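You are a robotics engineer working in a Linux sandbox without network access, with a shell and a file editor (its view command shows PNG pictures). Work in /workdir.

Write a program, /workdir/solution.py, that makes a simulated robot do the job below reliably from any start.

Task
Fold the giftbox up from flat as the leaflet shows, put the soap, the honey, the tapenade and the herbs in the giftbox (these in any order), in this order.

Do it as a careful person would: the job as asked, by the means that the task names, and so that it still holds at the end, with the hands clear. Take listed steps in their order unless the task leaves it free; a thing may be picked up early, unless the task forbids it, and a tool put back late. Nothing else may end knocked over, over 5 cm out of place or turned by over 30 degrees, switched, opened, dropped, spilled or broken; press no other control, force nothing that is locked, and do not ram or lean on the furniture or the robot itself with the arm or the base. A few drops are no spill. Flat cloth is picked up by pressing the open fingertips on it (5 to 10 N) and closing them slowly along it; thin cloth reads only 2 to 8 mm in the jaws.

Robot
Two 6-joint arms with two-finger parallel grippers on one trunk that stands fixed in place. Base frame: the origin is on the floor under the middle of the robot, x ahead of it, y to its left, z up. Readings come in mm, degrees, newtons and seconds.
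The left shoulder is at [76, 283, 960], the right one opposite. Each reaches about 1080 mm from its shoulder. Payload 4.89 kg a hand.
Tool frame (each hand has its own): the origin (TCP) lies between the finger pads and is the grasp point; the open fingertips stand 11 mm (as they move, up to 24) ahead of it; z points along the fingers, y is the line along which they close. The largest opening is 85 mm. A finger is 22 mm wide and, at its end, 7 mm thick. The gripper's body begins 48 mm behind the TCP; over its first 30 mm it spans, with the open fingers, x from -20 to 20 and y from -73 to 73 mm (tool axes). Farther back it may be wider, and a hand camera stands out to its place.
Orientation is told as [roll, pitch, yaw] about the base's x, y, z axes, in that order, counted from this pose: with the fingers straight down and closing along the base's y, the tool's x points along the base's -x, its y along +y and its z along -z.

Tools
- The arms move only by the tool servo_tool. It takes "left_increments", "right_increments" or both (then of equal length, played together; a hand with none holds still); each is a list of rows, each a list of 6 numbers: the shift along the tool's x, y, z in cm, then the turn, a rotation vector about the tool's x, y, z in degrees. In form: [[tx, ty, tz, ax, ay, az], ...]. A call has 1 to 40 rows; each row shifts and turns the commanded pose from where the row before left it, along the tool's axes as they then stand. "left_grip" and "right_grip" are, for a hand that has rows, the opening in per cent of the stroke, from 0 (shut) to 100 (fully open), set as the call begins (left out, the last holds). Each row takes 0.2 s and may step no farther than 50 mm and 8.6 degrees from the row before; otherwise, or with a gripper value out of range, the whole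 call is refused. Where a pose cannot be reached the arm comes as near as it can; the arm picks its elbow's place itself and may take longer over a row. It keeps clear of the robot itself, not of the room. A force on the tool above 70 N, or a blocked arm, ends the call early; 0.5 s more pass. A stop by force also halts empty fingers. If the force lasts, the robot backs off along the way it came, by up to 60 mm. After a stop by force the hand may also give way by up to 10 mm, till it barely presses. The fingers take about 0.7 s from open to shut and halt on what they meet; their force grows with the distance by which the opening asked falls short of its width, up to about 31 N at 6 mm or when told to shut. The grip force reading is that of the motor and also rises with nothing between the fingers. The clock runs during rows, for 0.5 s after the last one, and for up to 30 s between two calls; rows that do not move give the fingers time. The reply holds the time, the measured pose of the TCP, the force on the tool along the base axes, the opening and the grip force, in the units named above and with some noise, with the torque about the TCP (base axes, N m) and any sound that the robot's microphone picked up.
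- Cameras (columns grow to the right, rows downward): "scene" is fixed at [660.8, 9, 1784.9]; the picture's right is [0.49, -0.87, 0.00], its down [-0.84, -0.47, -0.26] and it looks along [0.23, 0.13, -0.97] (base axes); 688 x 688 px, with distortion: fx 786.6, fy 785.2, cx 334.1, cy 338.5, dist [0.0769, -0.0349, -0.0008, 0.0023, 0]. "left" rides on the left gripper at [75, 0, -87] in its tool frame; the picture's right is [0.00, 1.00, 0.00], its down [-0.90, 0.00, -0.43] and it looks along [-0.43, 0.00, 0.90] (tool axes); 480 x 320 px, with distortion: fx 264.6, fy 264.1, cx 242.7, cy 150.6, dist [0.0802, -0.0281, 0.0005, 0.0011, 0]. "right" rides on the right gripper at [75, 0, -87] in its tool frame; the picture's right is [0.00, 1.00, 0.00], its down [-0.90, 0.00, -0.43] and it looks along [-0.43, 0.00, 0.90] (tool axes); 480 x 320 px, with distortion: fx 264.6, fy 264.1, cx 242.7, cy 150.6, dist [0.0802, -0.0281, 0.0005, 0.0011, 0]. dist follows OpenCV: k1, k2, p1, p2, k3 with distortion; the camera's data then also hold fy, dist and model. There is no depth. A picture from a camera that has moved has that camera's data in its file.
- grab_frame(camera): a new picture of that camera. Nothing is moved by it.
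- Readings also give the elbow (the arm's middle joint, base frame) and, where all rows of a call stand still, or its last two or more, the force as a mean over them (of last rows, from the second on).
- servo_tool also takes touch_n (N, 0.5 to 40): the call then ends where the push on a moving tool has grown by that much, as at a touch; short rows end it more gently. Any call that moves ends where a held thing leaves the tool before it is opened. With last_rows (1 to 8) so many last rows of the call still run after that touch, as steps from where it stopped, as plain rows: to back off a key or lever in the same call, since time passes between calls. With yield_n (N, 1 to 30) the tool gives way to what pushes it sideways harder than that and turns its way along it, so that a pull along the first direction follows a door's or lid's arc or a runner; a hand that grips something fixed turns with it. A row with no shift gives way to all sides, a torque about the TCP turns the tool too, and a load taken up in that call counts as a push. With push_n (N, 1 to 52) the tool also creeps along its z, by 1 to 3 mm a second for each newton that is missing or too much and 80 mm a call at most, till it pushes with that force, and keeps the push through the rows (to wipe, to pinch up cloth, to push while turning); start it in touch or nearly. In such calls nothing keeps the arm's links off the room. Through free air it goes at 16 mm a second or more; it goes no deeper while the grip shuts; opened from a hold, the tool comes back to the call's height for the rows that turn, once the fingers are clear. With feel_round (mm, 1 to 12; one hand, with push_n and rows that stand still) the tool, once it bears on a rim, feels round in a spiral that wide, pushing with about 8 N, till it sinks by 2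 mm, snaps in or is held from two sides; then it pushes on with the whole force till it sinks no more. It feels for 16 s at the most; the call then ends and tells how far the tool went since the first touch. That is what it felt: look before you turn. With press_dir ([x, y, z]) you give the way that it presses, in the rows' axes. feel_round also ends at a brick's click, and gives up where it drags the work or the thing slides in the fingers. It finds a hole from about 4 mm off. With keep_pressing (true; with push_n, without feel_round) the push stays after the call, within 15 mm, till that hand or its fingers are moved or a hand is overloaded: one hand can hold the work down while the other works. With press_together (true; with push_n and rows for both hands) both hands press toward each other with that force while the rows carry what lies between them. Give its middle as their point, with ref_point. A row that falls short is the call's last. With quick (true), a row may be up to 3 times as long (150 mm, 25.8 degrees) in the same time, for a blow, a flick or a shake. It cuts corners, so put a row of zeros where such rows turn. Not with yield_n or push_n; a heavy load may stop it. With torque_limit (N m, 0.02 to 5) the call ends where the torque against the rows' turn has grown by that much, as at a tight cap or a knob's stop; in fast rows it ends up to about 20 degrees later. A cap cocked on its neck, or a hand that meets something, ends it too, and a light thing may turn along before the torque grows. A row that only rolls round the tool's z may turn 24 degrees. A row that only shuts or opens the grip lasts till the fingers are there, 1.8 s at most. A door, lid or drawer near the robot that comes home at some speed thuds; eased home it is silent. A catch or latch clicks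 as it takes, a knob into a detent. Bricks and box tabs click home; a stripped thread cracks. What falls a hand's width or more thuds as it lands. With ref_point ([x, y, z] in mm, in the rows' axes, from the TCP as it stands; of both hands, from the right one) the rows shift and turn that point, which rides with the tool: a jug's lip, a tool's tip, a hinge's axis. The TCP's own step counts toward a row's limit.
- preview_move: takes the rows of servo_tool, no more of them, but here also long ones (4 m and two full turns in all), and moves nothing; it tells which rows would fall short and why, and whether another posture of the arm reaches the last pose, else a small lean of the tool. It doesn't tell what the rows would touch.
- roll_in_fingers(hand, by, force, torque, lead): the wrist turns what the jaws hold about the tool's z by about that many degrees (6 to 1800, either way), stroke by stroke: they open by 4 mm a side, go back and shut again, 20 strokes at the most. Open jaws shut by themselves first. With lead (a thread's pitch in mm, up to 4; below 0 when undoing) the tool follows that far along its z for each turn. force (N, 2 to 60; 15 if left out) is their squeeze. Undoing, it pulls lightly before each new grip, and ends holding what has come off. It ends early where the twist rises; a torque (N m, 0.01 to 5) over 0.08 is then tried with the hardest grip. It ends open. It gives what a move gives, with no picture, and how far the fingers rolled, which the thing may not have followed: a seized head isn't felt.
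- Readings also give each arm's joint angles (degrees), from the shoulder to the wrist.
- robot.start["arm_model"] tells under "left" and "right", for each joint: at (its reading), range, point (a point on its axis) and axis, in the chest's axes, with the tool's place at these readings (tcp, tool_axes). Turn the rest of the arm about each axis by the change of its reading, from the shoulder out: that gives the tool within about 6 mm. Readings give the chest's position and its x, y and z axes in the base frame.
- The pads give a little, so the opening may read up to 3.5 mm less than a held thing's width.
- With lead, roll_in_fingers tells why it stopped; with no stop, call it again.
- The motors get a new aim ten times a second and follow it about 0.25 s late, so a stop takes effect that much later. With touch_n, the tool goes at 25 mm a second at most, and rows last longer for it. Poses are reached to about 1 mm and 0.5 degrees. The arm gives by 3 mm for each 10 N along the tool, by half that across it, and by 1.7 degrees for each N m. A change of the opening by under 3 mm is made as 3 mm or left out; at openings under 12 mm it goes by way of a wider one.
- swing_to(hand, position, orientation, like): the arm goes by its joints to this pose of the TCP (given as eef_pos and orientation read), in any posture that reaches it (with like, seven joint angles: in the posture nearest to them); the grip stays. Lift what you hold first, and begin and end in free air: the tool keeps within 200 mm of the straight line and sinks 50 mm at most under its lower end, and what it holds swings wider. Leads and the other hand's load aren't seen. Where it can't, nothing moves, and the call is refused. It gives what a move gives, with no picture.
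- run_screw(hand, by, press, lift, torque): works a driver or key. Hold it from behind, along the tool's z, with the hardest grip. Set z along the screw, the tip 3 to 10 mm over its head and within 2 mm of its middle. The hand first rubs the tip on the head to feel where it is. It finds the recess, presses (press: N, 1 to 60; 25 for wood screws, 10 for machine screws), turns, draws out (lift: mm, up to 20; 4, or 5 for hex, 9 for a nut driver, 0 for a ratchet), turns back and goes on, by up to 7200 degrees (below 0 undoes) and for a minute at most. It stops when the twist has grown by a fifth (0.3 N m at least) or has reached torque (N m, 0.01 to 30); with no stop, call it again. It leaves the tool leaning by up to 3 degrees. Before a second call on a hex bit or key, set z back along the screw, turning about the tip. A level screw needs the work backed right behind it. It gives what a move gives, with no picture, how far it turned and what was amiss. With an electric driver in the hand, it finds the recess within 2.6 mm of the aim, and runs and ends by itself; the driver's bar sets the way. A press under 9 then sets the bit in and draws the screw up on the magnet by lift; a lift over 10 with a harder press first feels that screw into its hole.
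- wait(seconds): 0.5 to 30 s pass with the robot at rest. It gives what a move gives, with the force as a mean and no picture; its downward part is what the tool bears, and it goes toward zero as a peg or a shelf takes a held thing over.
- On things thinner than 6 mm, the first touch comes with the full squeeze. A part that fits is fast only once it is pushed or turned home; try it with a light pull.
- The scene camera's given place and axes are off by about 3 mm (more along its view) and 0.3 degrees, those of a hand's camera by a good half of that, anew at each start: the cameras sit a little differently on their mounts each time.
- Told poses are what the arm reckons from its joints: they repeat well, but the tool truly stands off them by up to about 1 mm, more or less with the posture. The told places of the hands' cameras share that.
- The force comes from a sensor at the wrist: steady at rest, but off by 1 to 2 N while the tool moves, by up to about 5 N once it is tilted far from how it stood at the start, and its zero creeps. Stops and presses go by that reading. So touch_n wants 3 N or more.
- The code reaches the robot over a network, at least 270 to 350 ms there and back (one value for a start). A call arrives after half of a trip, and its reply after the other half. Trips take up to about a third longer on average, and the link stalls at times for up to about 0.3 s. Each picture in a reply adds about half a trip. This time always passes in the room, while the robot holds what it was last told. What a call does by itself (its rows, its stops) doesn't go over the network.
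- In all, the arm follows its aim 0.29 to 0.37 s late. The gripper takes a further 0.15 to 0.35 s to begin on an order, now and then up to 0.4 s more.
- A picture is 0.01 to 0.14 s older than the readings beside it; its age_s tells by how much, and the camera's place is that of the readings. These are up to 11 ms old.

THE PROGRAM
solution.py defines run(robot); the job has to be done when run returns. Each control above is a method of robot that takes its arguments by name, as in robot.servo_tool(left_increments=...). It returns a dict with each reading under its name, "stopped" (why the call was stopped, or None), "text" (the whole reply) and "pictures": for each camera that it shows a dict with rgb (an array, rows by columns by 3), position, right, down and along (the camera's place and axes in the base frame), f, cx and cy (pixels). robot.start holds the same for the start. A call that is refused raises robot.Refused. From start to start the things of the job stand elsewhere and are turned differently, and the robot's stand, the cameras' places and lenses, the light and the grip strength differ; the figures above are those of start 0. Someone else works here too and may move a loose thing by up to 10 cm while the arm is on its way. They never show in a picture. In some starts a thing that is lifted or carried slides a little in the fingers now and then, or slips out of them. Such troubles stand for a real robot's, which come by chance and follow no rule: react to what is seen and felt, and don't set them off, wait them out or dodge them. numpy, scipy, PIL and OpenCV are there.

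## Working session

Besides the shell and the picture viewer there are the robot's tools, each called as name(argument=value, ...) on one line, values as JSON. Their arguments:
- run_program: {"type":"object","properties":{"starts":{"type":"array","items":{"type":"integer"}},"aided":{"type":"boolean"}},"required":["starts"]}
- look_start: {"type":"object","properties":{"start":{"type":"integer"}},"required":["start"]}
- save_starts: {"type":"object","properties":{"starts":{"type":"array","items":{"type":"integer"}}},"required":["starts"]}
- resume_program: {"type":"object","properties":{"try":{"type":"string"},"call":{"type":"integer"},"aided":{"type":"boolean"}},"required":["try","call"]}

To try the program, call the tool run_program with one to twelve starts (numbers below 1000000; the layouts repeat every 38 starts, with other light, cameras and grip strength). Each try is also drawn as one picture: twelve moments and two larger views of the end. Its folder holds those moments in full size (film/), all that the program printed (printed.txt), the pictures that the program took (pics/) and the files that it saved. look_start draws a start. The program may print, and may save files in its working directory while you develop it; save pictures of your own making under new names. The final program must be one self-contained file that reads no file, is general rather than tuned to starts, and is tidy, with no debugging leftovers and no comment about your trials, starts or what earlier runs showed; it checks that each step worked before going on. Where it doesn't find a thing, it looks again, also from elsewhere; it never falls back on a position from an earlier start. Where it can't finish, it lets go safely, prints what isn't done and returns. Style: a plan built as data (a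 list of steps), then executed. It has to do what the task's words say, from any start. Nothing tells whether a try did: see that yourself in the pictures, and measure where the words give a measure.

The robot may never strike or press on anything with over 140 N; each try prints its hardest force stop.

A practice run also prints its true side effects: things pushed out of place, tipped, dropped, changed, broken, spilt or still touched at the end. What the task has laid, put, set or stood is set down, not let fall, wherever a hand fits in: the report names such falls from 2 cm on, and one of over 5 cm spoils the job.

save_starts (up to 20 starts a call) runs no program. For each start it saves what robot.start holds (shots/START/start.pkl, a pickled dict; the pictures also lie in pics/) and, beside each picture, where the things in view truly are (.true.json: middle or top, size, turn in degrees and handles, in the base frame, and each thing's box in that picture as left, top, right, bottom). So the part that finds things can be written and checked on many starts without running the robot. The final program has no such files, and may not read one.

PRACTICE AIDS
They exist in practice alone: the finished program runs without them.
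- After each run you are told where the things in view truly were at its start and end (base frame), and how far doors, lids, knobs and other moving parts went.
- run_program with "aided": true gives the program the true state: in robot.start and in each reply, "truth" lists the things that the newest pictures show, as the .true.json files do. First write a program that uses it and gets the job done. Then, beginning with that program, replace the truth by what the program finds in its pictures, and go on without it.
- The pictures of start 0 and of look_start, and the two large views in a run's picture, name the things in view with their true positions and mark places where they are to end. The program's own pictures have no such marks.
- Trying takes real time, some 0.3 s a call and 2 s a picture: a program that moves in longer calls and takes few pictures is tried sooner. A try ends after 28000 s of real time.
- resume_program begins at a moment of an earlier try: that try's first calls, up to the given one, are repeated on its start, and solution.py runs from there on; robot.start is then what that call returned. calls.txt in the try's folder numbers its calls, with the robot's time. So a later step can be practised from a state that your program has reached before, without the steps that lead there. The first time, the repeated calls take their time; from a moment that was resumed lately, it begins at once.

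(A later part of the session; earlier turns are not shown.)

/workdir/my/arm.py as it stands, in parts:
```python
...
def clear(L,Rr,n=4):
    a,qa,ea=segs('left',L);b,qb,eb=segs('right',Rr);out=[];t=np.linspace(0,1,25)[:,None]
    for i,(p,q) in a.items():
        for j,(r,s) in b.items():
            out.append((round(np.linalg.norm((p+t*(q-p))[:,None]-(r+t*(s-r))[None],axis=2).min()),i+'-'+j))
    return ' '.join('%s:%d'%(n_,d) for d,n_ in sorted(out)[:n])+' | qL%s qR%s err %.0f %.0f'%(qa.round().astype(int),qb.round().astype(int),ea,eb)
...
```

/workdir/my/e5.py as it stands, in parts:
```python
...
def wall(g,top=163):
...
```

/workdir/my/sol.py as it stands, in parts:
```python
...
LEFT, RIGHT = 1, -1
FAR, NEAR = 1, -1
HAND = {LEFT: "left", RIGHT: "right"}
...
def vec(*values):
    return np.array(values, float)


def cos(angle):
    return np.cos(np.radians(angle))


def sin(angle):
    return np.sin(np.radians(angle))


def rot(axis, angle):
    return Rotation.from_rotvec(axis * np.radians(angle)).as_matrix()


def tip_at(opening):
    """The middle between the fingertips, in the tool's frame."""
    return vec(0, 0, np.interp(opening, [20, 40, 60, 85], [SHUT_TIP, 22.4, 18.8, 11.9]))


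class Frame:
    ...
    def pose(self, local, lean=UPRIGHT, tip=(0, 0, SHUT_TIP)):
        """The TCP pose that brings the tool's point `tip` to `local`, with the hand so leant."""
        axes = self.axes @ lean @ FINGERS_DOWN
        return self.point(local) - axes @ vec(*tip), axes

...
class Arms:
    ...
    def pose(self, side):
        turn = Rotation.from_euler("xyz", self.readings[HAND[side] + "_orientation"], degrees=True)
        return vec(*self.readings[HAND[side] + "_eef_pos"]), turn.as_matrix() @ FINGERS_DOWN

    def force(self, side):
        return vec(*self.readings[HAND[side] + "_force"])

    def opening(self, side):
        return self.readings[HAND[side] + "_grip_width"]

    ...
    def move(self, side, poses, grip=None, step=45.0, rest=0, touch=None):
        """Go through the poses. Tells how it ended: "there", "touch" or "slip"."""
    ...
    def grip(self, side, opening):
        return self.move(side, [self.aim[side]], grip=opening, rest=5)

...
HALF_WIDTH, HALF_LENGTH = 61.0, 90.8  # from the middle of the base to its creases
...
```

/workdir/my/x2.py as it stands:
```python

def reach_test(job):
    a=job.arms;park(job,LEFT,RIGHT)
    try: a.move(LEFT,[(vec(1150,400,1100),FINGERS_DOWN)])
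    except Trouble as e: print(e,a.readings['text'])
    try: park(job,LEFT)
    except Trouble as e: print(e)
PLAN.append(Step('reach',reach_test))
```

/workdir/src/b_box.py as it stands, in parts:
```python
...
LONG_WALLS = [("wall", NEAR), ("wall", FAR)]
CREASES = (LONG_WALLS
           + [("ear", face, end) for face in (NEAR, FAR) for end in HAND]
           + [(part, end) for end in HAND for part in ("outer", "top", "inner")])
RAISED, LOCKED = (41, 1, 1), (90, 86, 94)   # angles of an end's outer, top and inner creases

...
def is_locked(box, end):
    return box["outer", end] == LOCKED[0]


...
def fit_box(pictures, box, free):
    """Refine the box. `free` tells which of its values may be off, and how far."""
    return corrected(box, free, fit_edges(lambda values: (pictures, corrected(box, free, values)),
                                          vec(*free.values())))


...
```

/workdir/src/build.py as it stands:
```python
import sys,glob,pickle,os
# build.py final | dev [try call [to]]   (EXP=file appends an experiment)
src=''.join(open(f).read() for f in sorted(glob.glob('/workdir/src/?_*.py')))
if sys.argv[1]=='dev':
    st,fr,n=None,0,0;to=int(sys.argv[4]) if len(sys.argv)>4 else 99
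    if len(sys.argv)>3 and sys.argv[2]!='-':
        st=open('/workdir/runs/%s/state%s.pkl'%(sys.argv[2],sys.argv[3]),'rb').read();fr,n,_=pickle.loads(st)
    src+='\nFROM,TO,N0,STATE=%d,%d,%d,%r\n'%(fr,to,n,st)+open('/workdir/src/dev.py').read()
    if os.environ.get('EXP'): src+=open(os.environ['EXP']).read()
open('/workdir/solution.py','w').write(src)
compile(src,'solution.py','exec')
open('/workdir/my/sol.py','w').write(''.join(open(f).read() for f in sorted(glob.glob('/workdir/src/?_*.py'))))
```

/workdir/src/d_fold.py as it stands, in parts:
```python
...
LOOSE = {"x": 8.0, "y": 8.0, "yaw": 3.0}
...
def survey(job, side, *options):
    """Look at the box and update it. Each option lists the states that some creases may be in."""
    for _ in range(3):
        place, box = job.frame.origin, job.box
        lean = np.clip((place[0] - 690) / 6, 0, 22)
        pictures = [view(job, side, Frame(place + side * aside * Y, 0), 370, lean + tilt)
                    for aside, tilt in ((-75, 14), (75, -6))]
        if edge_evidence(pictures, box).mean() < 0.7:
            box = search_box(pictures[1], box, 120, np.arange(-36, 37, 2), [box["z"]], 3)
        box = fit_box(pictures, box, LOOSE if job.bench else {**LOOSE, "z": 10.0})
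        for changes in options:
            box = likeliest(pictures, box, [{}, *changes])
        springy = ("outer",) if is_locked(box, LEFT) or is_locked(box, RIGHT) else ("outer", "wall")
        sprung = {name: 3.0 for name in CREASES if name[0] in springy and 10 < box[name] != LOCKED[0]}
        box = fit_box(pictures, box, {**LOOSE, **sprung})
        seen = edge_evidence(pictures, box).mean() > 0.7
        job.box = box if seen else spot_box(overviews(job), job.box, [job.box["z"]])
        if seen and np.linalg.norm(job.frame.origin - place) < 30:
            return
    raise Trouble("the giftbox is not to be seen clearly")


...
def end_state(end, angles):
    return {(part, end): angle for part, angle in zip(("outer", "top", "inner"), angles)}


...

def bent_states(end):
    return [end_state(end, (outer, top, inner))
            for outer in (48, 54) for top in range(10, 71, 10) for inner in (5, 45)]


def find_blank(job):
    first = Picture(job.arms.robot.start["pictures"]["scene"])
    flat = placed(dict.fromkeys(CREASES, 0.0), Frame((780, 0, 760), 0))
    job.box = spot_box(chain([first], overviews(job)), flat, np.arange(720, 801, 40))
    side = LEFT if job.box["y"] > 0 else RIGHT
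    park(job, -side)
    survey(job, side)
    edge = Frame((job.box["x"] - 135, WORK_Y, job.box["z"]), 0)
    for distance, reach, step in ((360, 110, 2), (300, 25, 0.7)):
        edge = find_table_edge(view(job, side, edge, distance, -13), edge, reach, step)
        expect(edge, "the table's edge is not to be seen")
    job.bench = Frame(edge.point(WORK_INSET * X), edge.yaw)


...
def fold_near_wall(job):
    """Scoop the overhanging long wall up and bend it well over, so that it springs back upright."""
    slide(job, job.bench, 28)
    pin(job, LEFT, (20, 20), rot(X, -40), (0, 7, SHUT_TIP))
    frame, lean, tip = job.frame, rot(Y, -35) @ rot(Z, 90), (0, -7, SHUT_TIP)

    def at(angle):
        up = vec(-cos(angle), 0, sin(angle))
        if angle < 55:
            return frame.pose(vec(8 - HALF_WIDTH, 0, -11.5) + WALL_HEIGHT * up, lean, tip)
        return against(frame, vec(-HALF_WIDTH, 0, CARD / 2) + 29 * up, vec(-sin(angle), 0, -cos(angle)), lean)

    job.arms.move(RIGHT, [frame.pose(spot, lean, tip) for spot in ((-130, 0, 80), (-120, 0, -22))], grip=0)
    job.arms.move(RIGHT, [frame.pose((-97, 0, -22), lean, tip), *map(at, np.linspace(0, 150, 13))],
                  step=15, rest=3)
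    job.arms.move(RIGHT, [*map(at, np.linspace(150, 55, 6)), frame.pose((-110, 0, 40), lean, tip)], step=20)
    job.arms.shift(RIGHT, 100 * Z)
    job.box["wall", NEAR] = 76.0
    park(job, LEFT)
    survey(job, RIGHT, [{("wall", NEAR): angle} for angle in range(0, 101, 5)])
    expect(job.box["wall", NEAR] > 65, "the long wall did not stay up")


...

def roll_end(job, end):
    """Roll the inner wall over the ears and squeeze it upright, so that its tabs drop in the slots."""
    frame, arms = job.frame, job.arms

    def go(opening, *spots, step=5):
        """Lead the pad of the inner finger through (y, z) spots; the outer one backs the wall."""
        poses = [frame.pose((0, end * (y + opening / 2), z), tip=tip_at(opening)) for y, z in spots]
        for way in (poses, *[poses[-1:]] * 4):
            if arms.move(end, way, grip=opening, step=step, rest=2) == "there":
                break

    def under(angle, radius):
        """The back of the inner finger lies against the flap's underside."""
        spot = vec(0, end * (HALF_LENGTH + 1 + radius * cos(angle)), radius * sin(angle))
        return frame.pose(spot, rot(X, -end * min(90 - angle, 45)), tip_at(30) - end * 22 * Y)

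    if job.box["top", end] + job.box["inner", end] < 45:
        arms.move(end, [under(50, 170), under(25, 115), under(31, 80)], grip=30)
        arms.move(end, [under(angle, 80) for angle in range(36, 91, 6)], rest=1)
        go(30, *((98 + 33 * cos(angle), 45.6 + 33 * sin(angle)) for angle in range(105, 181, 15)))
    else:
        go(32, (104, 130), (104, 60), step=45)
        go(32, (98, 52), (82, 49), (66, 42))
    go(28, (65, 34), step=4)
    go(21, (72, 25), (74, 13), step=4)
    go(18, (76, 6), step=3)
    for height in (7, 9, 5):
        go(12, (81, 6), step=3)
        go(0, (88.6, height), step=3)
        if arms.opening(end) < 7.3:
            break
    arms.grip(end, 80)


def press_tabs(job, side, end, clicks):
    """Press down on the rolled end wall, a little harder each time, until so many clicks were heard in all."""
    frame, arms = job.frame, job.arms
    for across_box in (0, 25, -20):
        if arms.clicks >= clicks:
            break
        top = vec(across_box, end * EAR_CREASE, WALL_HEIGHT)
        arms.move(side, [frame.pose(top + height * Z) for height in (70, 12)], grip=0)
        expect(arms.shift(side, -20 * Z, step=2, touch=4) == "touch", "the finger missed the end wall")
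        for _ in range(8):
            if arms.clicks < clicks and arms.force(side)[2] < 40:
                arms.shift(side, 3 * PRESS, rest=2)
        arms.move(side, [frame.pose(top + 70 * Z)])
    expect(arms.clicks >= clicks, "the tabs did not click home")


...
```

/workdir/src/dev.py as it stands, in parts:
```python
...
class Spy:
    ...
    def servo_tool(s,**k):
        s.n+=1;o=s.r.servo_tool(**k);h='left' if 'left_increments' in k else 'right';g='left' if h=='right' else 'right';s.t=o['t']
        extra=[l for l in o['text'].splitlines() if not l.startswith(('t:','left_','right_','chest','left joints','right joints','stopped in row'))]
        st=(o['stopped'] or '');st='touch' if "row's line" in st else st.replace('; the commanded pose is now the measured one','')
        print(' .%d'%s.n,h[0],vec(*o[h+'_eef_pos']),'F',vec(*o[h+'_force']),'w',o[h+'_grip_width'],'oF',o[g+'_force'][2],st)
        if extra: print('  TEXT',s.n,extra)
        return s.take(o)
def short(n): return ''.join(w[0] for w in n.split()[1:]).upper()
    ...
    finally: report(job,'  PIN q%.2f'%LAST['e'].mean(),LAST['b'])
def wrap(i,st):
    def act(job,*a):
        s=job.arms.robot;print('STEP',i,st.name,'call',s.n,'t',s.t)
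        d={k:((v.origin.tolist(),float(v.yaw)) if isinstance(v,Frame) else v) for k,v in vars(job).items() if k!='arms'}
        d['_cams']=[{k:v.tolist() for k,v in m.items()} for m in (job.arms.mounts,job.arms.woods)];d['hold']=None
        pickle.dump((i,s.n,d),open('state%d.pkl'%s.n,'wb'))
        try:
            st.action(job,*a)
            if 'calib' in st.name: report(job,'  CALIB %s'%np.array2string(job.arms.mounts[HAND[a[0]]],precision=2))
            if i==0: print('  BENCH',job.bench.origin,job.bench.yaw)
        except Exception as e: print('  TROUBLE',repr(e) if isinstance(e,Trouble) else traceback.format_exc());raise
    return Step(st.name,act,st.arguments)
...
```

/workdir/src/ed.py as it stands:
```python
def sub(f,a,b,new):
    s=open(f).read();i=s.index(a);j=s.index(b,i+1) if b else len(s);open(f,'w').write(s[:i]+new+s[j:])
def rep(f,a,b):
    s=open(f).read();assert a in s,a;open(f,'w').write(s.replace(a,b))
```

```bash
cd /workdir/src && python3 - <<'E'
from ed import *
rep('dev.py',"'stopped in row'))","'stopped in row','stops so far'))")
sub('d_fold.py','def roll_end','def press_tabs','''def roll_end(job, end):
    """Roll the inner wall over the ears and squeeze it upright, so that its tabs drop in the slots."""
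    frame, arms = job.frame, job.arms

    def on_flap(angle, radius, lean, tip):
        spot = vec(0, end * (HALF_LENGTH + 1 + radius * cos(angle)), radius * sin(angle))
        return frame.pose(spot, rot(X, -end * lean), tip)

    def push(*spots):
        """The back of the inner finger lies against a straight flap, at (angle, radius) spots."""
        return 30, 45, [on_flap(angle, radius, min(90 - angle, 45), tip_at(30) - end * 22 * Y)
                        for angle, radius in spots]

    def scoop(opening, lean, *spots):
        """The tip of the outer finger lies against the outer wall, at (angle, radius) spots."""
        return opening, 30, [on_flap(*spot, lean, tip_at(opening) + end * opening / 2 * Y) for spot in spots]

    def tuck(opening, step, *spots):
        """The pad of the inner finger goes through (y, z) spots, while the outer one backs the wall."""
        return opening, step, [frame.pose((0, end * (y + opening / 2), z), tip=tip_at(opening)) for y, z in spots]

    def play(opening, step, poses):
        for way in (poses, *[poses[-1:]] * 4):
            if arms.move(end, way, grip=opening, step=step, rest=2) == "there":
                break
        return arms.force(end)[2] < 20

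    if job.box["top", end] + job.box["inner", end] < 45:
        strokes = [push((50, 170), (25, 115), (31, 80)), push(*((angle, 80) for angle in range(36, 91, 6))),
                   tuck(30, 5, *((98 + 33 * cos(angle), 45.6 + 33 * sin(angle)) for angle in range(105, 181, 15)))]
    else:
        strokes = [scoop(80, 55, (45, 130), (16, 60), *((angle, 37) for angle in range(16, 51, 8))),
                   scoop(56, 48, *((angle, 34) for angle in range(54, 85, 6))),
                   *(scoop(opening, lean, (85, 34)) for opening, lean in ((46, 35), (37, 22), (31, 10)))]
    strokes += [tuck(28, 4, (65, 34)), tuck(21, 4, (72, 25), (74, 13)), tuck(18, 3, (76, 6))]
    if all(play(*stroke) for stroke in strokes):
        for height in (7, 9, 5):
            play(*tuck(12, 3, (81, 6)))
            play(*tuck(0, 3, (88.6, height)))
            if arms.opening(end) < 7.3:
                break
    arms.grip(end, 80)


''')
sub('d_fold.py','def bent_states','def find_blank','''def bent_states(end):
    return [end_state(end, (outer, 45, inner)) for outer in range(12, 61, 8) for inner in range(15, 91, 15)]


''')
E
EXP=/workdir/my/x2.py python3 build.py dev 030_start24 197 14
```

```text
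(no output)
```

resume_program(try="030_start24", call=197, aided=true)

```text
start 24: the program ran to its end; ended at 740 s after 128 calls; force stops 0; side effects: none; picture: runs/034_start24/film.png
truly, at the start (base frame, mm): giftbox middle [752.0, 115.0, 766.0], turned 104.0 degrees; soap middle [935.0, 192.0, 786.0], turned 110.0 degrees; giftbox inside top [748.0, 114.0, 767.0], turned 104.0 degrees; honey middle [944.0, 82.0, 796.0], turned 95.0 degrees; tapenade middle [927.0, -192.0, 796.0], turned -85.0 degrees; herbs middle [917.0, -82.0, 798.0], turned -85.0 degrees; giftbox right inner wall middle [714.0, 272.0, 766.0], turned to 0.0 degrees (shut 90.0, open 0.0); giftbox right wall top middle [719.0, 249.0, 766.0], turned to 0.0 degrees (shut 90.0, open 0.0); giftbox right back ear middle [645.0, 208.0, 766.0], turned to 0.0 degrees (shut 90.0, open 0.0); giftbox right outer wall middle [725.0, 225.0, 766.0], turned to 0.0 degrees (shut 90.0, open 0.0); giftbox right front ear middle [804.0, 246.0, 766.0], turned to 0.0 degrees (shut 90.0, open 0.0); giftbox back wall middle [671.0, 96.0, 766.0], turned to -0.0 degrees (shut 90.0, open 0.0); giftbox front wall middle [832.0, 135.0, 766.0], turned to 0.0 degrees (shut 90.0, open 0.0); giftbox left inner wall middle [789.0, -41.0, 766.0], turned to 0.0 degrees (shut 90.0, open 0.0); giftbox left back ear middle [699.0, -16.0, 766.0], turned to 0.0 degrees (shut 90.0, open 0.0); gift tray middle [922.0, -132.0, 771.0], turned -85.0 degrees
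truly, at the end (base frame, mm): giftbox middle [626.0, 51.0, 766.0], turned -90.0 degrees; soap middle [935.0, 192.0, 786.0], turned 110.0 degrees; giftbox inside top [630.0, 51.0, 767.0], turned -90.0 degrees; honey middle [944.0, 82.0, 796.0], turned 95.0 degrees; tapenade middle [927.0, -192.0, 796.0], turned -85.0 degrees; herbs middle [917.0, -82.0, 798.0], turned -85.0 degrees; giftbox right inner wall middle [626.0, -93.0, 812.0], turned to 1.3 degrees (shut 90.0, open 0.0); giftbox right wall top middle [626.0, -75.0, 796.0], turned to 1.2 degrees (shut 90.0, open 0.0); giftbox left wall top middle [626.0, 169.0, 803.0], turned to 27.9 degrees (shut 90.0, open 0.0); giftbox left inner wall middle [626.0, 150.0, 814.0], turned to 76.7 degrees (shut 90.0, open 0.0); giftbox left outer wall middle [626.0, 155.0, 784.0], turned to 52.2 degrees (shut 90.0, open 0.0); giftbox right outer wall middle [626.0, -57.0, 780.0], turned to 40.0 degrees (shut 90.0, open 0.0); giftbox left front ear middle [585.0, 142.0, 793.0], turned to 85.0 degrees (shut 90.0, open 0.0); giftbox right front ear middle [585.0, -37.0, 793.0], turned to 90.7 degrees (shut 90.0, open 0.0); giftbox left back ear middle [667.0, 144.0, 792.0], turned to 80.9 degrees (shut 90.0, open 0.0); giftbox right back ear middle [667.0, -42.0, 792.0], turned to 80.3 degrees (shut 90.0, open 0.0)
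truly, parts that move: giftbox right inner wall turns from 90 (shut) to 0 (open) degrees: 0 at the start, 0 to 1.3 on the way, 1.3 at the end; giftbox right wall top turns from 90 (shut) to 0 (open) degrees: 0 at the start, 0 to 1.3 on the way, 1.2 at the end; giftbox right back ear turns from 90 (shut) to 0 (open) degrees: 0 at the start, 0 to 97.1 on the way, 80.3 at the end; giftbox right outer wall turns from 90 (shut) to 0 (open) degrees: 0 at the start, 0 to 40.3 on the way, 40 at the end; giftbox right front ear turns from 90 (shut) to 0 (open) degrees: 0 at the start, 0 to 107.4 on the way, 90.7 at the end; giftbox back wall turns from 90 (shut) to 0 (open) degrees: -0 at the start, -0 to 91.8 on the way, 75.6 at the end; giftbox front wall turns from 90 (shut) to 0 (open) degrees: 0 at the start, 0 to 91.8 on the way, 75.3 at the end; giftbox left inner wall turns from 90 (shut) to 0 (open) degrees: 0 at the start, 0 to 129.4 on the way, 76.7 at the end
```

```bash
cd /workdir/runs; sed -n '11,110p' 034_start24/log.txt | cut -c1-200
```

```text
  SURVEYr q0.98 [629.8  51.  765.1] -1.3 w-1=75 w+1=78 o+1=49 o-1=39 ERR [-0.2  3.   0.1] -0.3 BW=76 FW=75 LBE=81 LFE=85 LIW=73 LOW=52 RBE=80 RFE=90 ROW=40
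 .209 r [628.2 -39.9 835.3] F [0.6 0.  0.9] w 52.4 oF -1.0 
 .210 r [628.2 -39.8 831.5] F [ 1.4 -0.1  3.3] w 44.0 oF -0.6 
 .211 r [627.5 -37.  828. ] F [ 0.8 -0.3  4.9] w 34.0 oF -0.7 
 .212 r [628.  -27.1 822.6] F [ 0.6 -0.9  4.8] w 27.2 oF -1.0 
 .213 r [628.2 -25.6 819.2] F [-0.1  0.4 15.8] w 24.8 oF -0.9 
 .214 l [633.4 190.  999. ] F [ 0.7  0.2 -0.9] w 85.2 oF 14.9 
  PIN q0.97 [630.   51.4 765.1] -1.3 w-1=88 w+1=94 o+1=51 o-1=39 ERR [0.  2.4 0.1] -0.3
 .216 l [632.5 154.5 833.5] F [0.2 0.5 2.2] w 80.4 oF 14.8 
 .217 l [631.8 142.6 833.5] F [0.4 1.6 2.3] w 56.4 oF 14.5 
 .218 l [632.  139.5 829.6] F [0.1 1.4 0.4] w 46.8 oF 14.7 
 .219 l [631.6 137.4 826.8] F [0.9 0.5 0.6] w 36.7 oF 14.6 
 .220 l [631.9 134.7 823.9] F [1.3 1.1 0.2] w 30.8 oF 14.3 
 .221 l [631.1 129.  822.6] F [-0.1  0.8 -0.5] w 27.2 oF 14.4 
 .222 l [631.2 135.5 801.4] F [ 1.3 -1.4 -0.4] w 21.6 oF 14.2 
 .223 l [631.9 136.3 795.4] F [ 0.3 -1.3 -0.3] w 18.0 oF 14.2 
 .224 l [631.6 137.4 794.2] F [ 1.8 -2.2 -0.9] w 12.4 oF 14.4 
 .225 l [631.4 138.2 794.5] F [ 0.6 -5.6 -0.7] w 6.5 oF 14.3 
 .226 l [631.  138.2 794.7] F [ 0.7 -0.3 -0.7] w 80.4 oF 14.3 
 .227 l [ 580.   401.6 1000.5] F [ 1.2 -0.6 -1.3] w 80.4 oF 13.3 
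 .228 r [627.4 -26.6 942.6] F [ 0.6  0.3 -0.5] w 23.1 oF -0.7 
 .229 r [ 556.2  125.9 1028.4] F [-0.1 -0.9 -0.9] w 85.2 oF -0.9 
 .231 r [ 649.5  -24.4 1037.3] F [1.1 0.5 0.6] w 85.2 oF -1.1 
  SURVEYr q0.99 [629.   51.3 765.1] -1.2 w-1=76 w+1=78 o+1=51 o-1=41 ERR [0.  1.3 0.1] -0.2 BW=76 FW=75 LBE=81 LFE=85 LIW=75 LOW=52 LWT=27 RBE=80 RFE=91 ROW=40
  TROUBLE Trouble('the end wall sprang open again')
Trouble when trying to roll the left end wall over and lock it: the end wall sprang open again.
 .233 r [ 579.  -299.9 1000.3] F [1.1 0.  0.1] w 85.2 oF -0.7 
 .234 l [ 556.7  -23.3 1030.1] F [ 0.  -1.2 -0.3] w 85.2 oF 0.9 
 .236 l [ 649.2  125.4 1038. ] F [ 1.1 -0.2 -1.6] w 85.2 oF 0.9 
  SURVEYl q0.98 [629.   50.4 765.1] -1.3 w-1=74 w+1=78 o+1=50 o-1=41 ERR [0.  0.4 0.1] -0.3 BW=76 FW=75 LBE=81 LFE=85 LIW=75 LOW=52 LWT=27 RBE=80 RFE=91 ROW=40
STEP 11 roll the left end wall over and lock it call 237 t 544.1
 .238 l [ 578.7  399.8 1000. ] F [ 0.8 -1.1 -1.1] w 85.2 oF 0.6 
 .239 r [628.1 -40.9 834.5] F [1.2 0.3 1.1] w 52.4 oF -0.8 
 .240 r [627.7 -40.5 831.5] F [1.  0.2 2.5] w 44.4 oF -1.0 
 .241 r [627.1 -37.5 828.5] F [ 0.8 -1.4  4.1] w 34.0 oF -0.8 
 .242 r [628.  -28.  823.1] F [-0.2 -0.8  4.2] w 24.0 oF -1.4 
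 .243 r [628.4 -26.4 818.8] F [ 0.2 -0.3 13. ] w 26.4 oF -1.1 
 .244 r [628.7 -26.3 816.7] F [ 0.5 -0.2 14.8] w 26.9 oF -1.2 
 .245 l [634.  191.1 999.7] F [ 0.6 -0.6 -1.1] w 85.2 oF 14.3 
  PIN q0.98 [629.6  52.6 765.1] -0.9 w-1=88 w+1=93 o+1=50 o-1=41 ERR [-0.4  1.6  0.1] 0.1
 .247 l [631.3 154.7 832.8] F [-0.3  0.1  1.9] w 80.4 oF 14.3 
 .248 l [631.2 141.9 832.6] F [0.  1.3 2. ] w 56.4 oF 14.3 
 .249 l [630.8 138.1 829.8] F [0.1 0.8 0.4] w 46.8 oF 14.6 
 .250 l [630.8 136.7 826.6] F [0.6 1.  0.5] w 36.7 oF 14.2 
 .251 l [630.7 133.6 824. ] F [ 0.6  0.4 -0.1] w 31.3 oF 14.0 
 .252 l [630.5 129.  822.7] F [ 0.6  0.2 -1.2] w 27.5 oF 14.2 
 .253 l [630.9 134.3 802.1] F [ 0.4 -0.9  0. ] w 21.2 oF 14.1 
 .254 l [631.3 134.5 794.4] F [ 0.9 -0.7 -0.7] w 18.4 oF 14.1 
 .255 l [630.7 137.1 794.3] F [ 0.8 -1.9 -1.9] w 12.1 oF 14.2 
 .256 l [630.9 138.5 794.9] F [ 0.7 -4.8 -0.7] w 6.5 oF 14.0 
 .257 l [630.6 139.4 796.2] F [ 0.4 -0.8 -1.2] w 80.1 oF 13.8 
 .258 l [579.9 400.1 999.6] F [ 0.5 -1.  -1.2] w 80.1 oF 14.1 
 .259 r [627.  -27.5 939.8] F [ 0.7 -0.1  0.4] w 23.1 oF -0.8 
 .260 r [ 555.8  126.1 1028.1] F [ 0.3 -0.5  0.5] w 85.2 oF -0.9 
 .262 r [ 649.4  -24.4 1038.1] F [1.2 0.6 0.5] w 85.2 oF -0.6 
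  SURVEYr q0.84 [628.5  51.8 765.1] -0.7 w-1=91 w+1=79 o+1=51 o-1=40 ERR [0.5 1.8 0.1] -0.7 BW=76 FW=75 LBE=81 LFE=85 LIW=76 LOW=52 LWT=27 RBE=80 RFE=91 ROW=40
  TROUBLE Trouble('the end wall sprang open again')
Trouble when trying to roll the left end wall over and lock it: the end wall sprang open again.
 .264 r [ 578.1 -300.6 1000.3] F [1.  0.3 0.4] w 85.2 oF -1.1 
 .265 l [ 555.8  -22.3 1029.9] F [-0.2 -0.9 -0.4] w 84.8 oF 0.6 
 .267 l [ 648.3  126.6 1037.8] F [ 0.5 -0.2 -0.8] w 84.8 oF 1.2 
  SURVEYl q0.83 [628.5  51.4 765.1] -0.9 w-1=91 w+1=79 o+1=51 o-1=40 ERR [0.5 1.4 0.1] -0.9 BW=76 FW=75 LBE=81 LFE=85 LIW=76 LOW=52 LWT=27 RBE=80 RFE=91 ROW=40
STEP 11 roll the left end wall over and lock it call 268 t 612.6
 .269 l [ 579.1  399.5 1000.4] F [ 1.1 -0.7 -0.6] w 84.8 oF 0.5 
 .270 r [628.3 -39.4 834.7] F [0.6 0.1 0.9] w 52.4 oF -1.0 
 .271 r [627.5 -40.1 831.5] F [1.4 0.1 2.6] w 44.4 oF -1.5 
 .272 r [627.8 -36.4 828.8] F [ 0.6 -0.5  4.4] w 34.0 oF -1.1 
 .273 r [627.8 -27.2 822.8] F [0.6 0.4 4.1] w 24.0 oF -0.8 
 .274 r [628.7 -26.2 819.1] F [ 0.6 -0.5 14.2] w 26.4 oF -1.3 
 .275 l [632.4 192.1 999.7] F [ 0.6 -0.3 -1.1] w 84.8 oF 14.7 
  PIN q0.96 [627.4  52.  765.1] -0.5 w-1=87 w+1=94 o+1=52 o-1=40 ERR [-0.6  2.   0.1] -0.5
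 .277 l [629.7 155.7 833.1] F [-0.4  0.3  1.6] w 80.1 oF 12.8 
 .278 l [629.8 141.6 833. ] F [0.2 1.2 1.6] w 55.9 oF 12.8 
 .279 l [629.9 139.  829. ] F [0.5 1.3 0.4] w 46.4 oF 12.4 
 .280 l [630.  137.4 827.4] F [0.7 1.2 0. ] w 37.6 oF 12.9 
 .281 l [630.1 134.6 824.3] F [ 1.1  0.7 -1. ] w 32.0 oF 12.8 
 .282 l [629.7 130.3 822.2] F [ 1.1 -0.1 -0.7] w 27.2 oF 12.5 
 .283 l [629.5 135.6 801.9] F [ 0.7 -1.  -0.2] w 22.4 oF 12.5 
 .284 l [629.7 136.2 795.5] F [ 1.2 -1.3  0.4] w 18.4 oF 12.4 
 .285 l [629.8 138.3 794.2] F [ 0.2 -2.3 -1.5] w 12.1 oF 12.6 
 .286 l [630.  139.2 794.7] F [ 0.8 -5.2 -0.9] w 6.5 oF 12.7 
 .287 l [629.6 139.2 794.9] F [ 0.7 -0.6 -0.8] w 80.1 oF 12.4 
 .288 l [ 579.4  401.1 1000.8] F [ 0.7 -0.3 -1.2] w 80.1 oF 12.6 
 .289 r [627.5 -26.4 942.3] F [0.7 0.4 0.8] w 24.0 oF -1.2 
 .290 r [ 554.8  126.8 1028.6] F [ 0.  -0.1  0.1] w 85.2 oF -1.0 
 .292 r [ 648.   -23.9 1038.5] F [1.2 0.8 0.4] w 85.2 oF -1.1 
  SURVEYr q0.83 [626.7  52.3 765.1] -0.4 w-1=91 w+1=79 o+1=51 o-1=39 ERR [0.7 1.3 0.1] -0.4 BW=76 FW=75 LBE=81 LFE=85 LIW=76 LOW=52 LWT=28 RBE=80 RFE=91 ROW=40
  TROUBLE Trouble('the end wall sprang open again')
Trouble when trying to roll the left end wall over and lock it: the end wall sprang open again.
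 .294 r [ 578.5 -300.2 1000.2] F [0.7 0.4 0.1] w 85.2 oF -0.9 
 .295 l [ 553.8  -23.3 1028.9] F [ 0.  -1.1 -0.4] w 85.2 oF 0.5 
 .297 l [ 647.3  128.2 1037.8] F [ 1.4 -0.3 -1.2] w 85.2 oF 0.1 
  SURVEYl q0.84 [626.1  51.7 765.1] -0.5 w-1=91 w+1=79 o+1=51 o-1=40 ERR [0.1 0.7 0.1] -0.5 BW=76 FW=75 LBE=81 LFE=85 LIW=76 LOW=52 LWT=28 RBE=80 RFE=91 ROW=40
STEP 11 roll the left end wall over and lock it call 298 t 678.9
 .299 l [ 579.2  399.8 1000. ] F [ 0.8 -0.8 -1.3] w 85.2 oF 0.0 
 .300 r [625.9 -39.9 834. ] F [0.9 0.1 0.5] w 52.0 oF -1.1 
 .301 r [626.  -40.  831.4] F [1.7 0.6 1.9] w 44.0 oF -1.0 
 .302 r [626.  -36.6 828.2] F [ 0.5 -0.5  3.9] w 33.7 oF -0.8 
 .303 r [626.4 -27.3 822.2] F [0.9 0.2 4.9] w 27.2 oF -0.9 
 .304 r [626.1 -25.5 817.2] F [-0.4 -0.2 11.8] w 26.4 oF -0.9 
```

```bash
cd /workdir/src && python3 - <<'E'
from ed import *
sub('d_fold.py','''    if job.box["top", end] + job.box["inner", end] < 45:''','''    if all(play''','''    if job.box["top", end] + job.box["inner", end] < 45:
        strokes = [push((50, 170), (25, 115), (31, 80)), push(*((angle, 80) for angle in range(36, 91, 6))),
                   tuck(30, 5, *((98 + 33 * cos(angle), 45.6 + 33 * sin(angle)) for angle in range(105, 181, 15))),
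                   tuck(28, 4, (65, 34)), tuck(21, 4, (72, 25), (74, 13)), tuck(18, 3, (76, 6))]
    else:
        strokes = [scoop(80, 55, (45, 130), (16, 60), *((angle, 37) for angle in range(16, 51, 8))),
                   scoop(56, 48, *((angle, 35) for angle in range(54, 83, 7))),
                   *(scoop(opening, 45, (83, 38)) for opening in (42, 29, 17)),
                   tuck(17, 3, (77, 34)), tuck(17, 3, (77, 6))]
''')
rep('d_fold.py','''        springy = ("outer",) if is_locked(box, LEFT) or is_locked(box, RIGHT) else ("outer", "wall")
        sprung = {name: 3.0 for name in CREASES if name[0] in springy and 10 < box[name] != LOCKED[0]}
        box = fit_box(pictures, box, {**LOOSE, **sprung})
''','''        springy = [("outer", end) for end in HAND if not is_locked(box, end)]
        if len(springy) == 2:
            springy += LONG_WALLS
            box.update({wall: min(box[wall], LEANING) for wall in LONG_WALLS})
        box = fit_box(pictures, box, {**LOOSE, **{name: 3.0 for name in springy if box[name] > 10}})
''')
rep('d_fold.py','job.box["wall", NEAR] = 76.0','job.box["wall", NEAR] = LEANING')
rep('b_box.py','''RAISED, LOCKED =''','''LEANING = 76.0                       # a long wall that nothing holds springs back to this angle
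RAISED, LOCKED =''')
E
echo "TRIES=2" >> /workdir/my/x2.py
EXP=/workdir/my/x2.py python3 build.py dev 030_start24 197 14
```

```text
(no output)
```

resume_program(try="030_start24", call=197, aided=true)

```text
start 24: the program ran to its end; ended at 600 s after 64 calls; force stops 0; side effects: none; picture: runs/035_start24/film.png
truly, at the start (base frame, mm): giftbox middle [752.0, 115.0, 766.0], turned 104.0 degrees; soap middle [935.0, 192.0, 786.0], turned 110.0 degrees; giftbox inside top [748.0, 114.0, 767.0], turned 104.0 degrees; honey middle [944.0, 82.0, 796.0], turned 95.0 degrees; tapenade middle [927.0, -192.0, 796.0], turned -85.0 degrees; herbs middle [917.0, -82.0, 798.0], turned -85.0 degrees; giftbox right inner wall middle [714.0, 272.0, 766.0], turned to 0.0 degrees (shut 90.0, open 0.0); giftbox right wall top middle [719.0, 249.0, 766.0], turned to 0.0 degrees (shut 90.0, open 0.0); giftbox right back ear middle [645.0, 208.0, 766.0], turned to 0.0 degrees (shut 90.0, open 0.0); giftbox right outer wall middle [725.0, 225.0, 766.0], turned to 0.0 degrees (shut 90.0, open 0.0); giftbox right front ear middle [804.0, 246.0, 766.0], turned to 0.0 degrees (shut 90.0, open 0.0); giftbox back wall middle [671.0, 96.0, 766.0], turned to -0.0 degrees (shut 90.0, open 0.0); giftbox front wall middle [832.0, 135.0, 766.0], turned to 0.0 degrees (shut 90.0, open 0.0); giftbox left inner wall middle [789.0, -41.0, 766.0], turned to 0.0 degrees (shut 90.0, open 0.0); giftbox left back ear middle [699.0, -16.0, 766.0], turned to 0.0 degrees (shut 90.0, open 0.0); gift tray middle [922.0, -132.0, 771.0], turned -85.0 degrees
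truly, at the end (base frame, mm): giftbox middle [628.0, 51.0, 766.0], turned -91.0 degrees; soap middle [935.0, 192.0, 786.0], turned 110.0 degrees; giftbox inside top [632.0, 51.0, 767.0], turned -91.0 degrees; honey middle [944.0, 82.0, 796.0], turned 95.0 degrees; tapenade middle [927.0, -192.0, 796.0], turned -85.0 degrees; herbs middle [917.0, -82.0, 798.0], turned -85.0 degrees; giftbox right inner wall middle [627.0, -93.0, 812.0], turned to 1.3 degrees (shut 90.0, open 0.0); giftbox left wall top middle [629.0, 170.0, 803.0], turned to 27.7 degrees (shut 90.0, open 0.0); giftbox right wall top middle [627.0, -75.0, 796.0], turned to 1.3 degrees (shut 90.0, open 0.0); giftbox left inner wall middle [629.0, 150.0, 814.0], turned to 76.0 degrees (shut 90.0, open 0.0); giftbox left outer wall middle [629.0, 156.0, 784.0], turned to 52.2 degrees (shut 90.0, open 0.0); giftbox left front ear middle [588.0, 142.0, 793.0], turned to 85.0 degrees (shut 90.0, open 0.0); giftbox right outer wall middle [627.0, -56.0, 780.0], turned to 40.2 degrees (shut 90.0, open 0.0); giftbox right front ear middle [587.0, -36.0, 793.0], turned to 90.7 degrees (shut 90.0, open 0.0); giftbox left back ear middle [670.0, 144.0, 792.0], turned to 80.9 degrees (shut 90.0, open 0.0); giftbox right back ear middle [668.0, -42.0, 792.0], turned to 80.3 degrees (shut 90.0, open 0.0)
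truly, parts that move: giftbox right inner wall turns from 90 (shut) to 0 (open) degrees: 0 at the start, 0 to 1.3 on the way, 1.3 at the end; giftbox right wall top turns from 90 (shut) to 0 (open) degrees: 0 at the start, 0 to 1.3 on the way, 1.3 at the end; giftbox right back ear turns from 90 (shut) to 0 (open) degrees: 0 at the start, 0 to 95.6 on the way, 80.3 at the end; giftbox right outer wall turns from 90 (shut) to 0 (open) degrees: 0 at the start, 0 to 40.3 on the way, 40.2 at the end; giftbox right front ear turns from 90 (shut) to 0 (open) degrees: 0 at the start, 0 to 106.4 on the way, 90.7 at the end; giftbox back wall turns from 90 (shut) to 0 (open) degrees: -0 at the start, -0 to 91.8 on the way, 75.6 at the end; giftbox front wall turns from 90 (shut) to 0 (open) degrees: 0 at the start, 0 to 91.8 on the way, 75.3 at the end; giftbox left inner wall turns from 90 (shut) to 0 (open) degrees: 0 at the start, 0 to 128.9 on the way, 76 at the end
```

```bash
cd /workdir/runs; sed -n '17,110p' 035_start24/log.txt | cut -c1-200
```

```text
 .214 l [ 633.5  192.5 1000. ] F [ 1.4  0.2 -0.8] w 85.2 oF 14.8 
  PIN q0.97 [630.   51.7 765.1] -1.2 w-1=88 w+1=93 o+1=50 o-1=39 ERR [0.  2.7 0.1] -0.2
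 .216 l [631.3 156.6 833.4] F [0.9 0.6 1.9] w 80.4 oF 14.5 
 .217 l [631.1 144.  833.7] F [0.4 1.6 1.6] w 56.4 oF 14.3 
 .218 l [630.9 148.  832.7] F [0.6 1.1 2.3] w 42.8 oF 14.3 
 .219 l [631.5 153.6 828.8] F [0.4 0.8 1.4] w 28.7 oF 14.3 
 .220 l [630.7 158.4 825.7] F [0.8 0.3 1.4] w 17.2 oF 14.1 
 .221 l [631.8 135.9 825.2] F [ 0.7 -1.   1.9] w 17.2 oF 14.0 
 .222 l [630.2 137.3 792.8] F [ 0.8 -1.6 -0.4] w 17.2 oF 14.1 
 .223 l [631.1 138.8 793.6] F [ 0.3 -2.  -1.1] w 12.8 oF 14.0 
 .224 l [631.1 139.2 795.2] F [ 0.1 -6.3 -0.6] w 6.5 oF 14.0 
 .225 l [630.7 139.2 795.3] F [ 0.7 -0.1 -1.3] w 80.4 oF 13.5 
 .226 l [ 579.4  402.2 1001.5] F [ 0.7 -0.6 -0.8] w 80.4 oF 14.1 
 .227 r [627.6 -26.1 942.3] F [ 0.6  0.5 -0.5] w 23.1 oF -0.5 
 .228 r [ 555.8  126.3 1028.7] F [ 0.  -1.2 -0.8] w 85.2 oF -1.2 
 .230 r [ 649.4  -23.5 1037.6] F [1.2 0.5 0.6] w 85.2 oF -0.9 
  SURVEYr q0.99 [629.   52.5 765.1] -1.1 w-1=76 w+1=78 o+1=51 o-1=40 ERR [-0.   1.5  0.1] -0.1 BW=76 FW=75 LBE=81 LFE=85 LIW=75 LOW=52 LWT=27 RBE=80 RFE=91 ROW=40
  TROUBLE Trouble('the end wall sprang open again')
Trouble when trying to roll the left end wall over and lock it: the end wall sprang open again.
 .232 r [ 578.  -300.1 1000.2] F [1.1 0.5 0. ] w 85.2 oF -1.0 
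 .233 l [ 555.7  -22.5 1028.6] F [ 0.4 -0.7 -0.4] w 85.2 oF 0.6 
 .235 l [ 649.8  127.8 1037.8] F [ 0.8 -0.2 -1.2] w 85.2 oF 0.2 
  SURVEYl q0.97 [629.7  51.8 765.1] -1.3 w-1=74 w+1=79 o+1=50 o-1=40 ERR [0.7 0.8 0.1] -0.3 BW=76 FW=75 LBE=81 LFE=85 LIW=75 LOW=52 LWT=27 RBE=80 RFE=91 ROW=40
STEP 11 roll the left end wall over and lock it call 236 t 542.3
 .237 l [ 579.6  399.7 1000.3] F [ 1.2 -0.8 -1.1] w 85.2 oF 0.2 
 .238 r [629.  -38.4 834.8] F [0.7 0.1 0.6] w 52.4 oF -1.1 
 .239 r [628.3 -40.  831.3] F [1.6 0.5 2.7] w 44.4 oF -1.0 
 .240 r [628.4 -36.7 827.9] F [ 0.7 -0.5  4.1] w 34.0 oF -0.9 
 .241 r [628.6 -27.3 822.5] F [ 1.  -0.3  4.2] w 27.2 oF -1.1 
 .242 r [629.7 -25.9 819.5] F [ 0.6 -2.  15.4] w 24.5 oF -1.5 
 .243 l [633.4 191.5 999.8] F [ 0.4 -0.2 -1.2] w 85.2 oF 15.0 
  PIN q0.98 [628.7  53.9 765.1] -0.7 w-1=89 w+1=93 o+1=52 o-1=40 ERR [-0.3  2.9  0.1] 0.3
 .245 l [631.8 155.9 833.1] F [0.5 0.5 1.5] w 80.4 oF 15.3 
 .246 l [631.9 144.5 833.6] F [0.  1.5 1.1] w 56.4 oF 15.1 
 .247 l [632.1 149.3 833.9] F [0.2 0.5 1.2] w 42.8 oF 15.2 
 .248 l [631.3 154.  828.8] F [0.8 1.  0.7] w 28.7 oF 15.2 
 .249 l [632.2 159.1 825.5] F [-0.2  0.3  2.1] w 17.2 oF 15.1 
 .250 l [632.  137.1 823.4] F [ 1.2 -0.9 -0.8] w 17.7 oF 15.1 
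 .251 l [631.8 136.4 795.2] F [ 1.1 -1.2  0. ] w 17.2 oF 15.1 
 .252 l [631.9 138.4 795. ] F [ 0.3 -2.1 -1.1] w 12.4 oF 14.9 
 .253 l [631.4 139.7 795.2] F [ 1.  -5.5 -1. ] w 6.5 oF 15.2 
 .254 l [630.9 139.6 795.3] F [ 0.3 -0.6 -1.1] w 80.4 oF 14.9 
 .255 l [ 580.1  401.1 1000. ] F [ 0.8 -0.6 -1.3] w 80.4 oF 14.3 
 .256 r [628.  -26.1 942.3] F [ 1.6 -0.1  0. ] w 22.8 oF -1.1 
 .257 r [ 557.   126.8 1027.8] F [ 0.3 -0.9  0.8] w 84.8 oF -1.1 
 .259 r [ 649.3  -24.  1038.5] F [0.7 0.6 1. ] w 84.8 oF -0.8 
  SURVEYr q0.99 [627.7  53.2 765.1] -0.5 w-1=76 w+1=78 o+1=51 o-1=40 ERR [-0.3  2.2  0.1] 0.5 BW=76 FW=75 LBE=81 LFE=85 LIW=76 LOW=52 LWT=28 RBE=80 RFE=91 ROW=40
  TROUBLE Trouble('the end wall sprang open again')
Trouble when trying to roll the left end wall over and lock it: the end wall sprang open again.
 .261 r [ 578.6 -300.6 1000.2] F [ 0.7 -0.4  0.8] w 84.8 oF -0.5 
Not done: roll the left end wall over and lock it; roll the right end wall over and lock it; slide the giftbox back from the edge; reach.
```

```bash
cd /workdir/src && python3 - <<'E'
from ed import *
rep('dev.py',"""o[g+'_force'][2],st)""","""o[g+'_force'][2],st,*(['%s=%.0f'%(short(x['name']),x['now']) for x in sorted(o.get('truth') or [],key=lambda x:x['name']) if x.get('now',0)>45 and 'ear' not in x['name']] if ROLL else []))""")
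rep('dev.py',"def wrap(i,st):","""ROLL=[]
_roll=roll_end
def roll_end(*a):
    ROLL.append(1)
    try: return _roll(*a)
    finally: ROLL.clear()
def wrap(i,st):""")
E
echo "TRIES=1" >> /workdir/my/x2.py
EXP=/workdir/my/x2.py python3 build.py dev 030_start24 197 14; grep -n "truth" ../my/lib.py | head -5
```

```text
14:        s.r=robot;s.truth={};s.cmd={};s.take(robot.start)
20:        t=o.get('truth')
24:            for x in t: s.truth[x['name']]=x
80:        g=s.truth['giftbox']
81:        print('   BOX',g['centre'],g['yaw'],g['tilt'],'' if 'giftbox' in fr else '(old)',' '.join(''.join(w[0] for w in n.split()[1:]).upper()+'=%g'%t['now'] for n,t in sorted(s.truth.items()) if 'now' in t and n in fr))
```

resume_program(try="030_start24", call=197, aided=true)

```text
start 24: the program ran to its end; ended at 537 s after 35 calls; force stops 0; side effects: none; picture: runs/036_start24/film.png
truly, at the start (base frame, mm): giftbox middle [752.0, 115.0, 766.0], turned 104.0 degrees; soap middle [935.0, 192.0, 786.0], turned 110.0 degrees; giftbox inside top [748.0, 114.0, 767.0], turned 104.0 degrees; honey middle [944.0, 82.0, 796.0], turned 95.0 degrees; tapenade middle [927.0, -192.0, 796.0], turned -85.0 degrees; herbs middle [917.0, -82.0, 798.0], turned -85.0 degrees; giftbox right inner wall middle [714.0, 272.0, 766.0], turned to 0.0 degrees (shut 90.0, open 0.0); giftbox right wall top middle [719.0, 249.0, 766.0], turned to 0.0 degrees (shut 90.0, open 0.0); giftbox right back ear middle [645.0, 208.0, 766.0], turned to 0.0 degrees (shut 90.0, open 0.0); giftbox right outer wall middle [725.0, 225.0, 766.0], turned to 0.0 degrees (shut 90.0, open 0.0); giftbox right front ear middle [804.0, 246.0, 766.0], turned to 0.0 degrees (shut 90.0, open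 0.0); giftbox back wall middle [671.0, 96.0, 766.0], turned to -0.0 degrees (shut 90.0, open 0.0); giftbox front wall middle [832.0, 135.0, 766.0], turned to 0.0 degrees (shut 90.0, open 0.0); giftbox left inner wall middle [789.0, -41.0, 766.0], turned to 0.0 degrees (shut 90.0, open 0.0); giftbox left back ear middle [699.0, -16.0, 766.0], turned to 0.0 degrees (shut 90.0, open 0.0); gift tray middle [922.0, -132.0, 771.0], turned -85.0 degrees
truly, at the end (base frame, mm): giftbox middle [630.0, 50.0, 766.0], turned -91.0 degrees; soap middle [935.0, 192.0, 786.0], turned 110.0 degrees; giftbox inside top [634.0, 50.0, 767.0], turned -91.0 degrees; honey middle [944.0, 82.0, 796.0], turned 95.0 degrees; tapenade middle [927.0, -192.0, 796.0], turned -85.0 degrees; herbs middle [917.0, -82.0, 798.0], turned -85.0 degrees; giftbox right inner wall middle [627.0, -94.0, 812.0], turned to 1.3 degrees (shut 90.0, open 0.0); giftbox right wall top middle [627.0, -76.0, 796.0], turned to 1.3 degrees (shut 90.0, open 0.0); giftbox left wall top middle [632.0, 168.0, 803.0], turned to 26.9 degrees (shut 90.0, open 0.0); giftbox left inner wall middle [632.0, 149.0, 815.0], turned to 75.1 degrees (shut 90.0, open 0.0); giftbox right outer wall middle [628.0, -58.0, 780.0], turned to 40.1 degrees (shut 90.0, open 0.0); giftbox left outer wall middle [632.0, 155.0, 783.0], turned to 52.1 degrees (shut 90.0, open 0.0); giftbox left front ear middle [591.0, 142.0, 793.0], turned to 85.0 degrees (shut 90.0, open 0.0); giftbox right front ear middle [587.0, -37.0, 793.0], turned to 90.7 degrees (shut 90.0, open 0.0); giftbox right back ear middle [669.0, -43.0, 792.0], turned to 80.3 degrees (shut 90.0, open 0.0); giftbox left back ear middle [672.0, 142.0, 792.0], turned to 80.9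 degrees (shut 90.0, open 0.0)
truly, parts that move: giftbox right inner wall turns from 90 (shut) to 0 (open) degrees: 0 at the start, 0 to 1.3 on the way, 1.3 at the end; giftbox right wall top turns from 90 (shut) to 0 (open) degrees: 0 at the start, 0 to 1.3 on the way, 1.3 at the end; giftbox right back ear turns from 90 (shut) to 0 (open) degrees: 0 at the start, 0 to 95.3 on the way, 80.3 at the end; giftbox right outer wall turns from 90 (shut) to 0 (open) degrees: 0 at the start, 0 to 40.3 on the way, 40.1 at the end; giftbox right front ear turns from 90 (shut) to 0 (open) degrees: 0 at the start, 0 to 107 on the way, 90.7 at the end; giftbox back wall turns from 90 (shut) to 0 (open) degrees: -0 at the start, -0 to 91.8 on the way, 75.6 at the end; giftbox front wall turns from 90 (shut) to 0 (open) degrees: 0 at the start, 0 to 91.8 on the way, 75.3 at the end; giftbox left inner wall turns from 90 (shut) to 0 (open) degrees: 0 at the start, 0 to 128.3 on the way, 75.1 at the end
```

```bash
cd /workdir/runs; sed -n '17,110p' 036_start24/log.txt | cut -c1-200; cd ../src; EXP=/workdir/my/x2.py python3 build.py dev 030_start24 168 14
```

```text
 .214 l [ 634.5  192.2 1000.1] F [ 1.1 -0.4 -0.5] w 85.2 oF 15.1 
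  PIN q0.98 [630.6  51.9 765.1] -1.2 w-1=88 w+1=94 o+1=51 o-1=39 ERR [0.6 2.9 0.1] -0.2
 .216 l [631.7 156.1 832.9] F [0.4 0.7 2.3] w 80.4 oF 14.8  LIW=73 LOW=50
 .217 l [631.9 144.7 834.1] F [0.5 1.5 2.2] w 56.4 oF 14.8  LIW=72 LOW=75
 .218 l [632.1 148.5 833.5] F [0.8 1.5 1.6] w 42.8 oF 14.6  LIW=72 LOW=77
 .219 l [631.6 154.2 829.2] F [0.9 0.8 1.5] w 28.7 oF 14.6  LIW=72 LOW=78
 .220 l [632.  158.7 825.6] F [0.1 0.9 2. ] w 16.8 oF 14.4  LIW=73 LOW=78
 .221 l [631.8 135.8 825. ] F [ 0.4 -1.7  2.6] w 17.2 oF 14.2  LIW=109 LOW=86
 .222 l [631.2 136.4 795.5] F [ 1.4 -1.  -0.2] w 17.2 oF 14.2  LIW=126 LOW=90
 .223 l [632.  137.9 794.6] F [ 0.  -2.3 -1.1] w 12.4 oF 14.5  LIW=128 LOW=91 LWT=47
 .224 l [632.1 138.4 795.1] F [ 0.7 -6.7 -0.3] w 6.5 oF 13.8  LIW=127 LOW=91 LWT=52
 .225 l [631.7 138.4 795.3] F [ 1.1 -0.1 -0.7] w 80.4 oF 13.3  LIW=75 LOW=52
 .226 l [ 580.   401.6 1000.4] F [ 1.1 -0.3 -0.7] w 80.4 oF 13.3 
 .227 r [627.7 -26.9 942.5] F [ 0.7  0.7 -0.3] w 23.1 oF -1.0 
 .228 r [ 556.   127.8 1027.4] F [-0.3 -1.  -0.4] w 85.2 oF -0.8 
 .230 r [ 650.8  -23.9 1038.3] F [1.6 0.3 0.8] w 85.2 oF -0.7 
  SURVEYr q0.99 [629.3  51.6 765.1] -1.0 w-1=76 w+1=78 o+1=50 o-1=40 ERR [-0.7  1.6  0.1] -0.0 BW=76 FW=75 LBE=81 LFE=85 LIW=75 LOW=52 LWT=27 RBE=80 RFE=91 ROW=40
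  TROUBLE Trouble('the end wall sprang open again')
Trouble when trying to roll the left end wall over and lock it: the end wall sprang open again.
 .232 r [ 578.1 -300.8 1000.2] F [0.9 0.  0.5] w 85.2 oF -0.6 
Not done: roll the left end wall over and lock it; roll the right end wall over and lock it; slide the giftbox back from the edge; reach.
```

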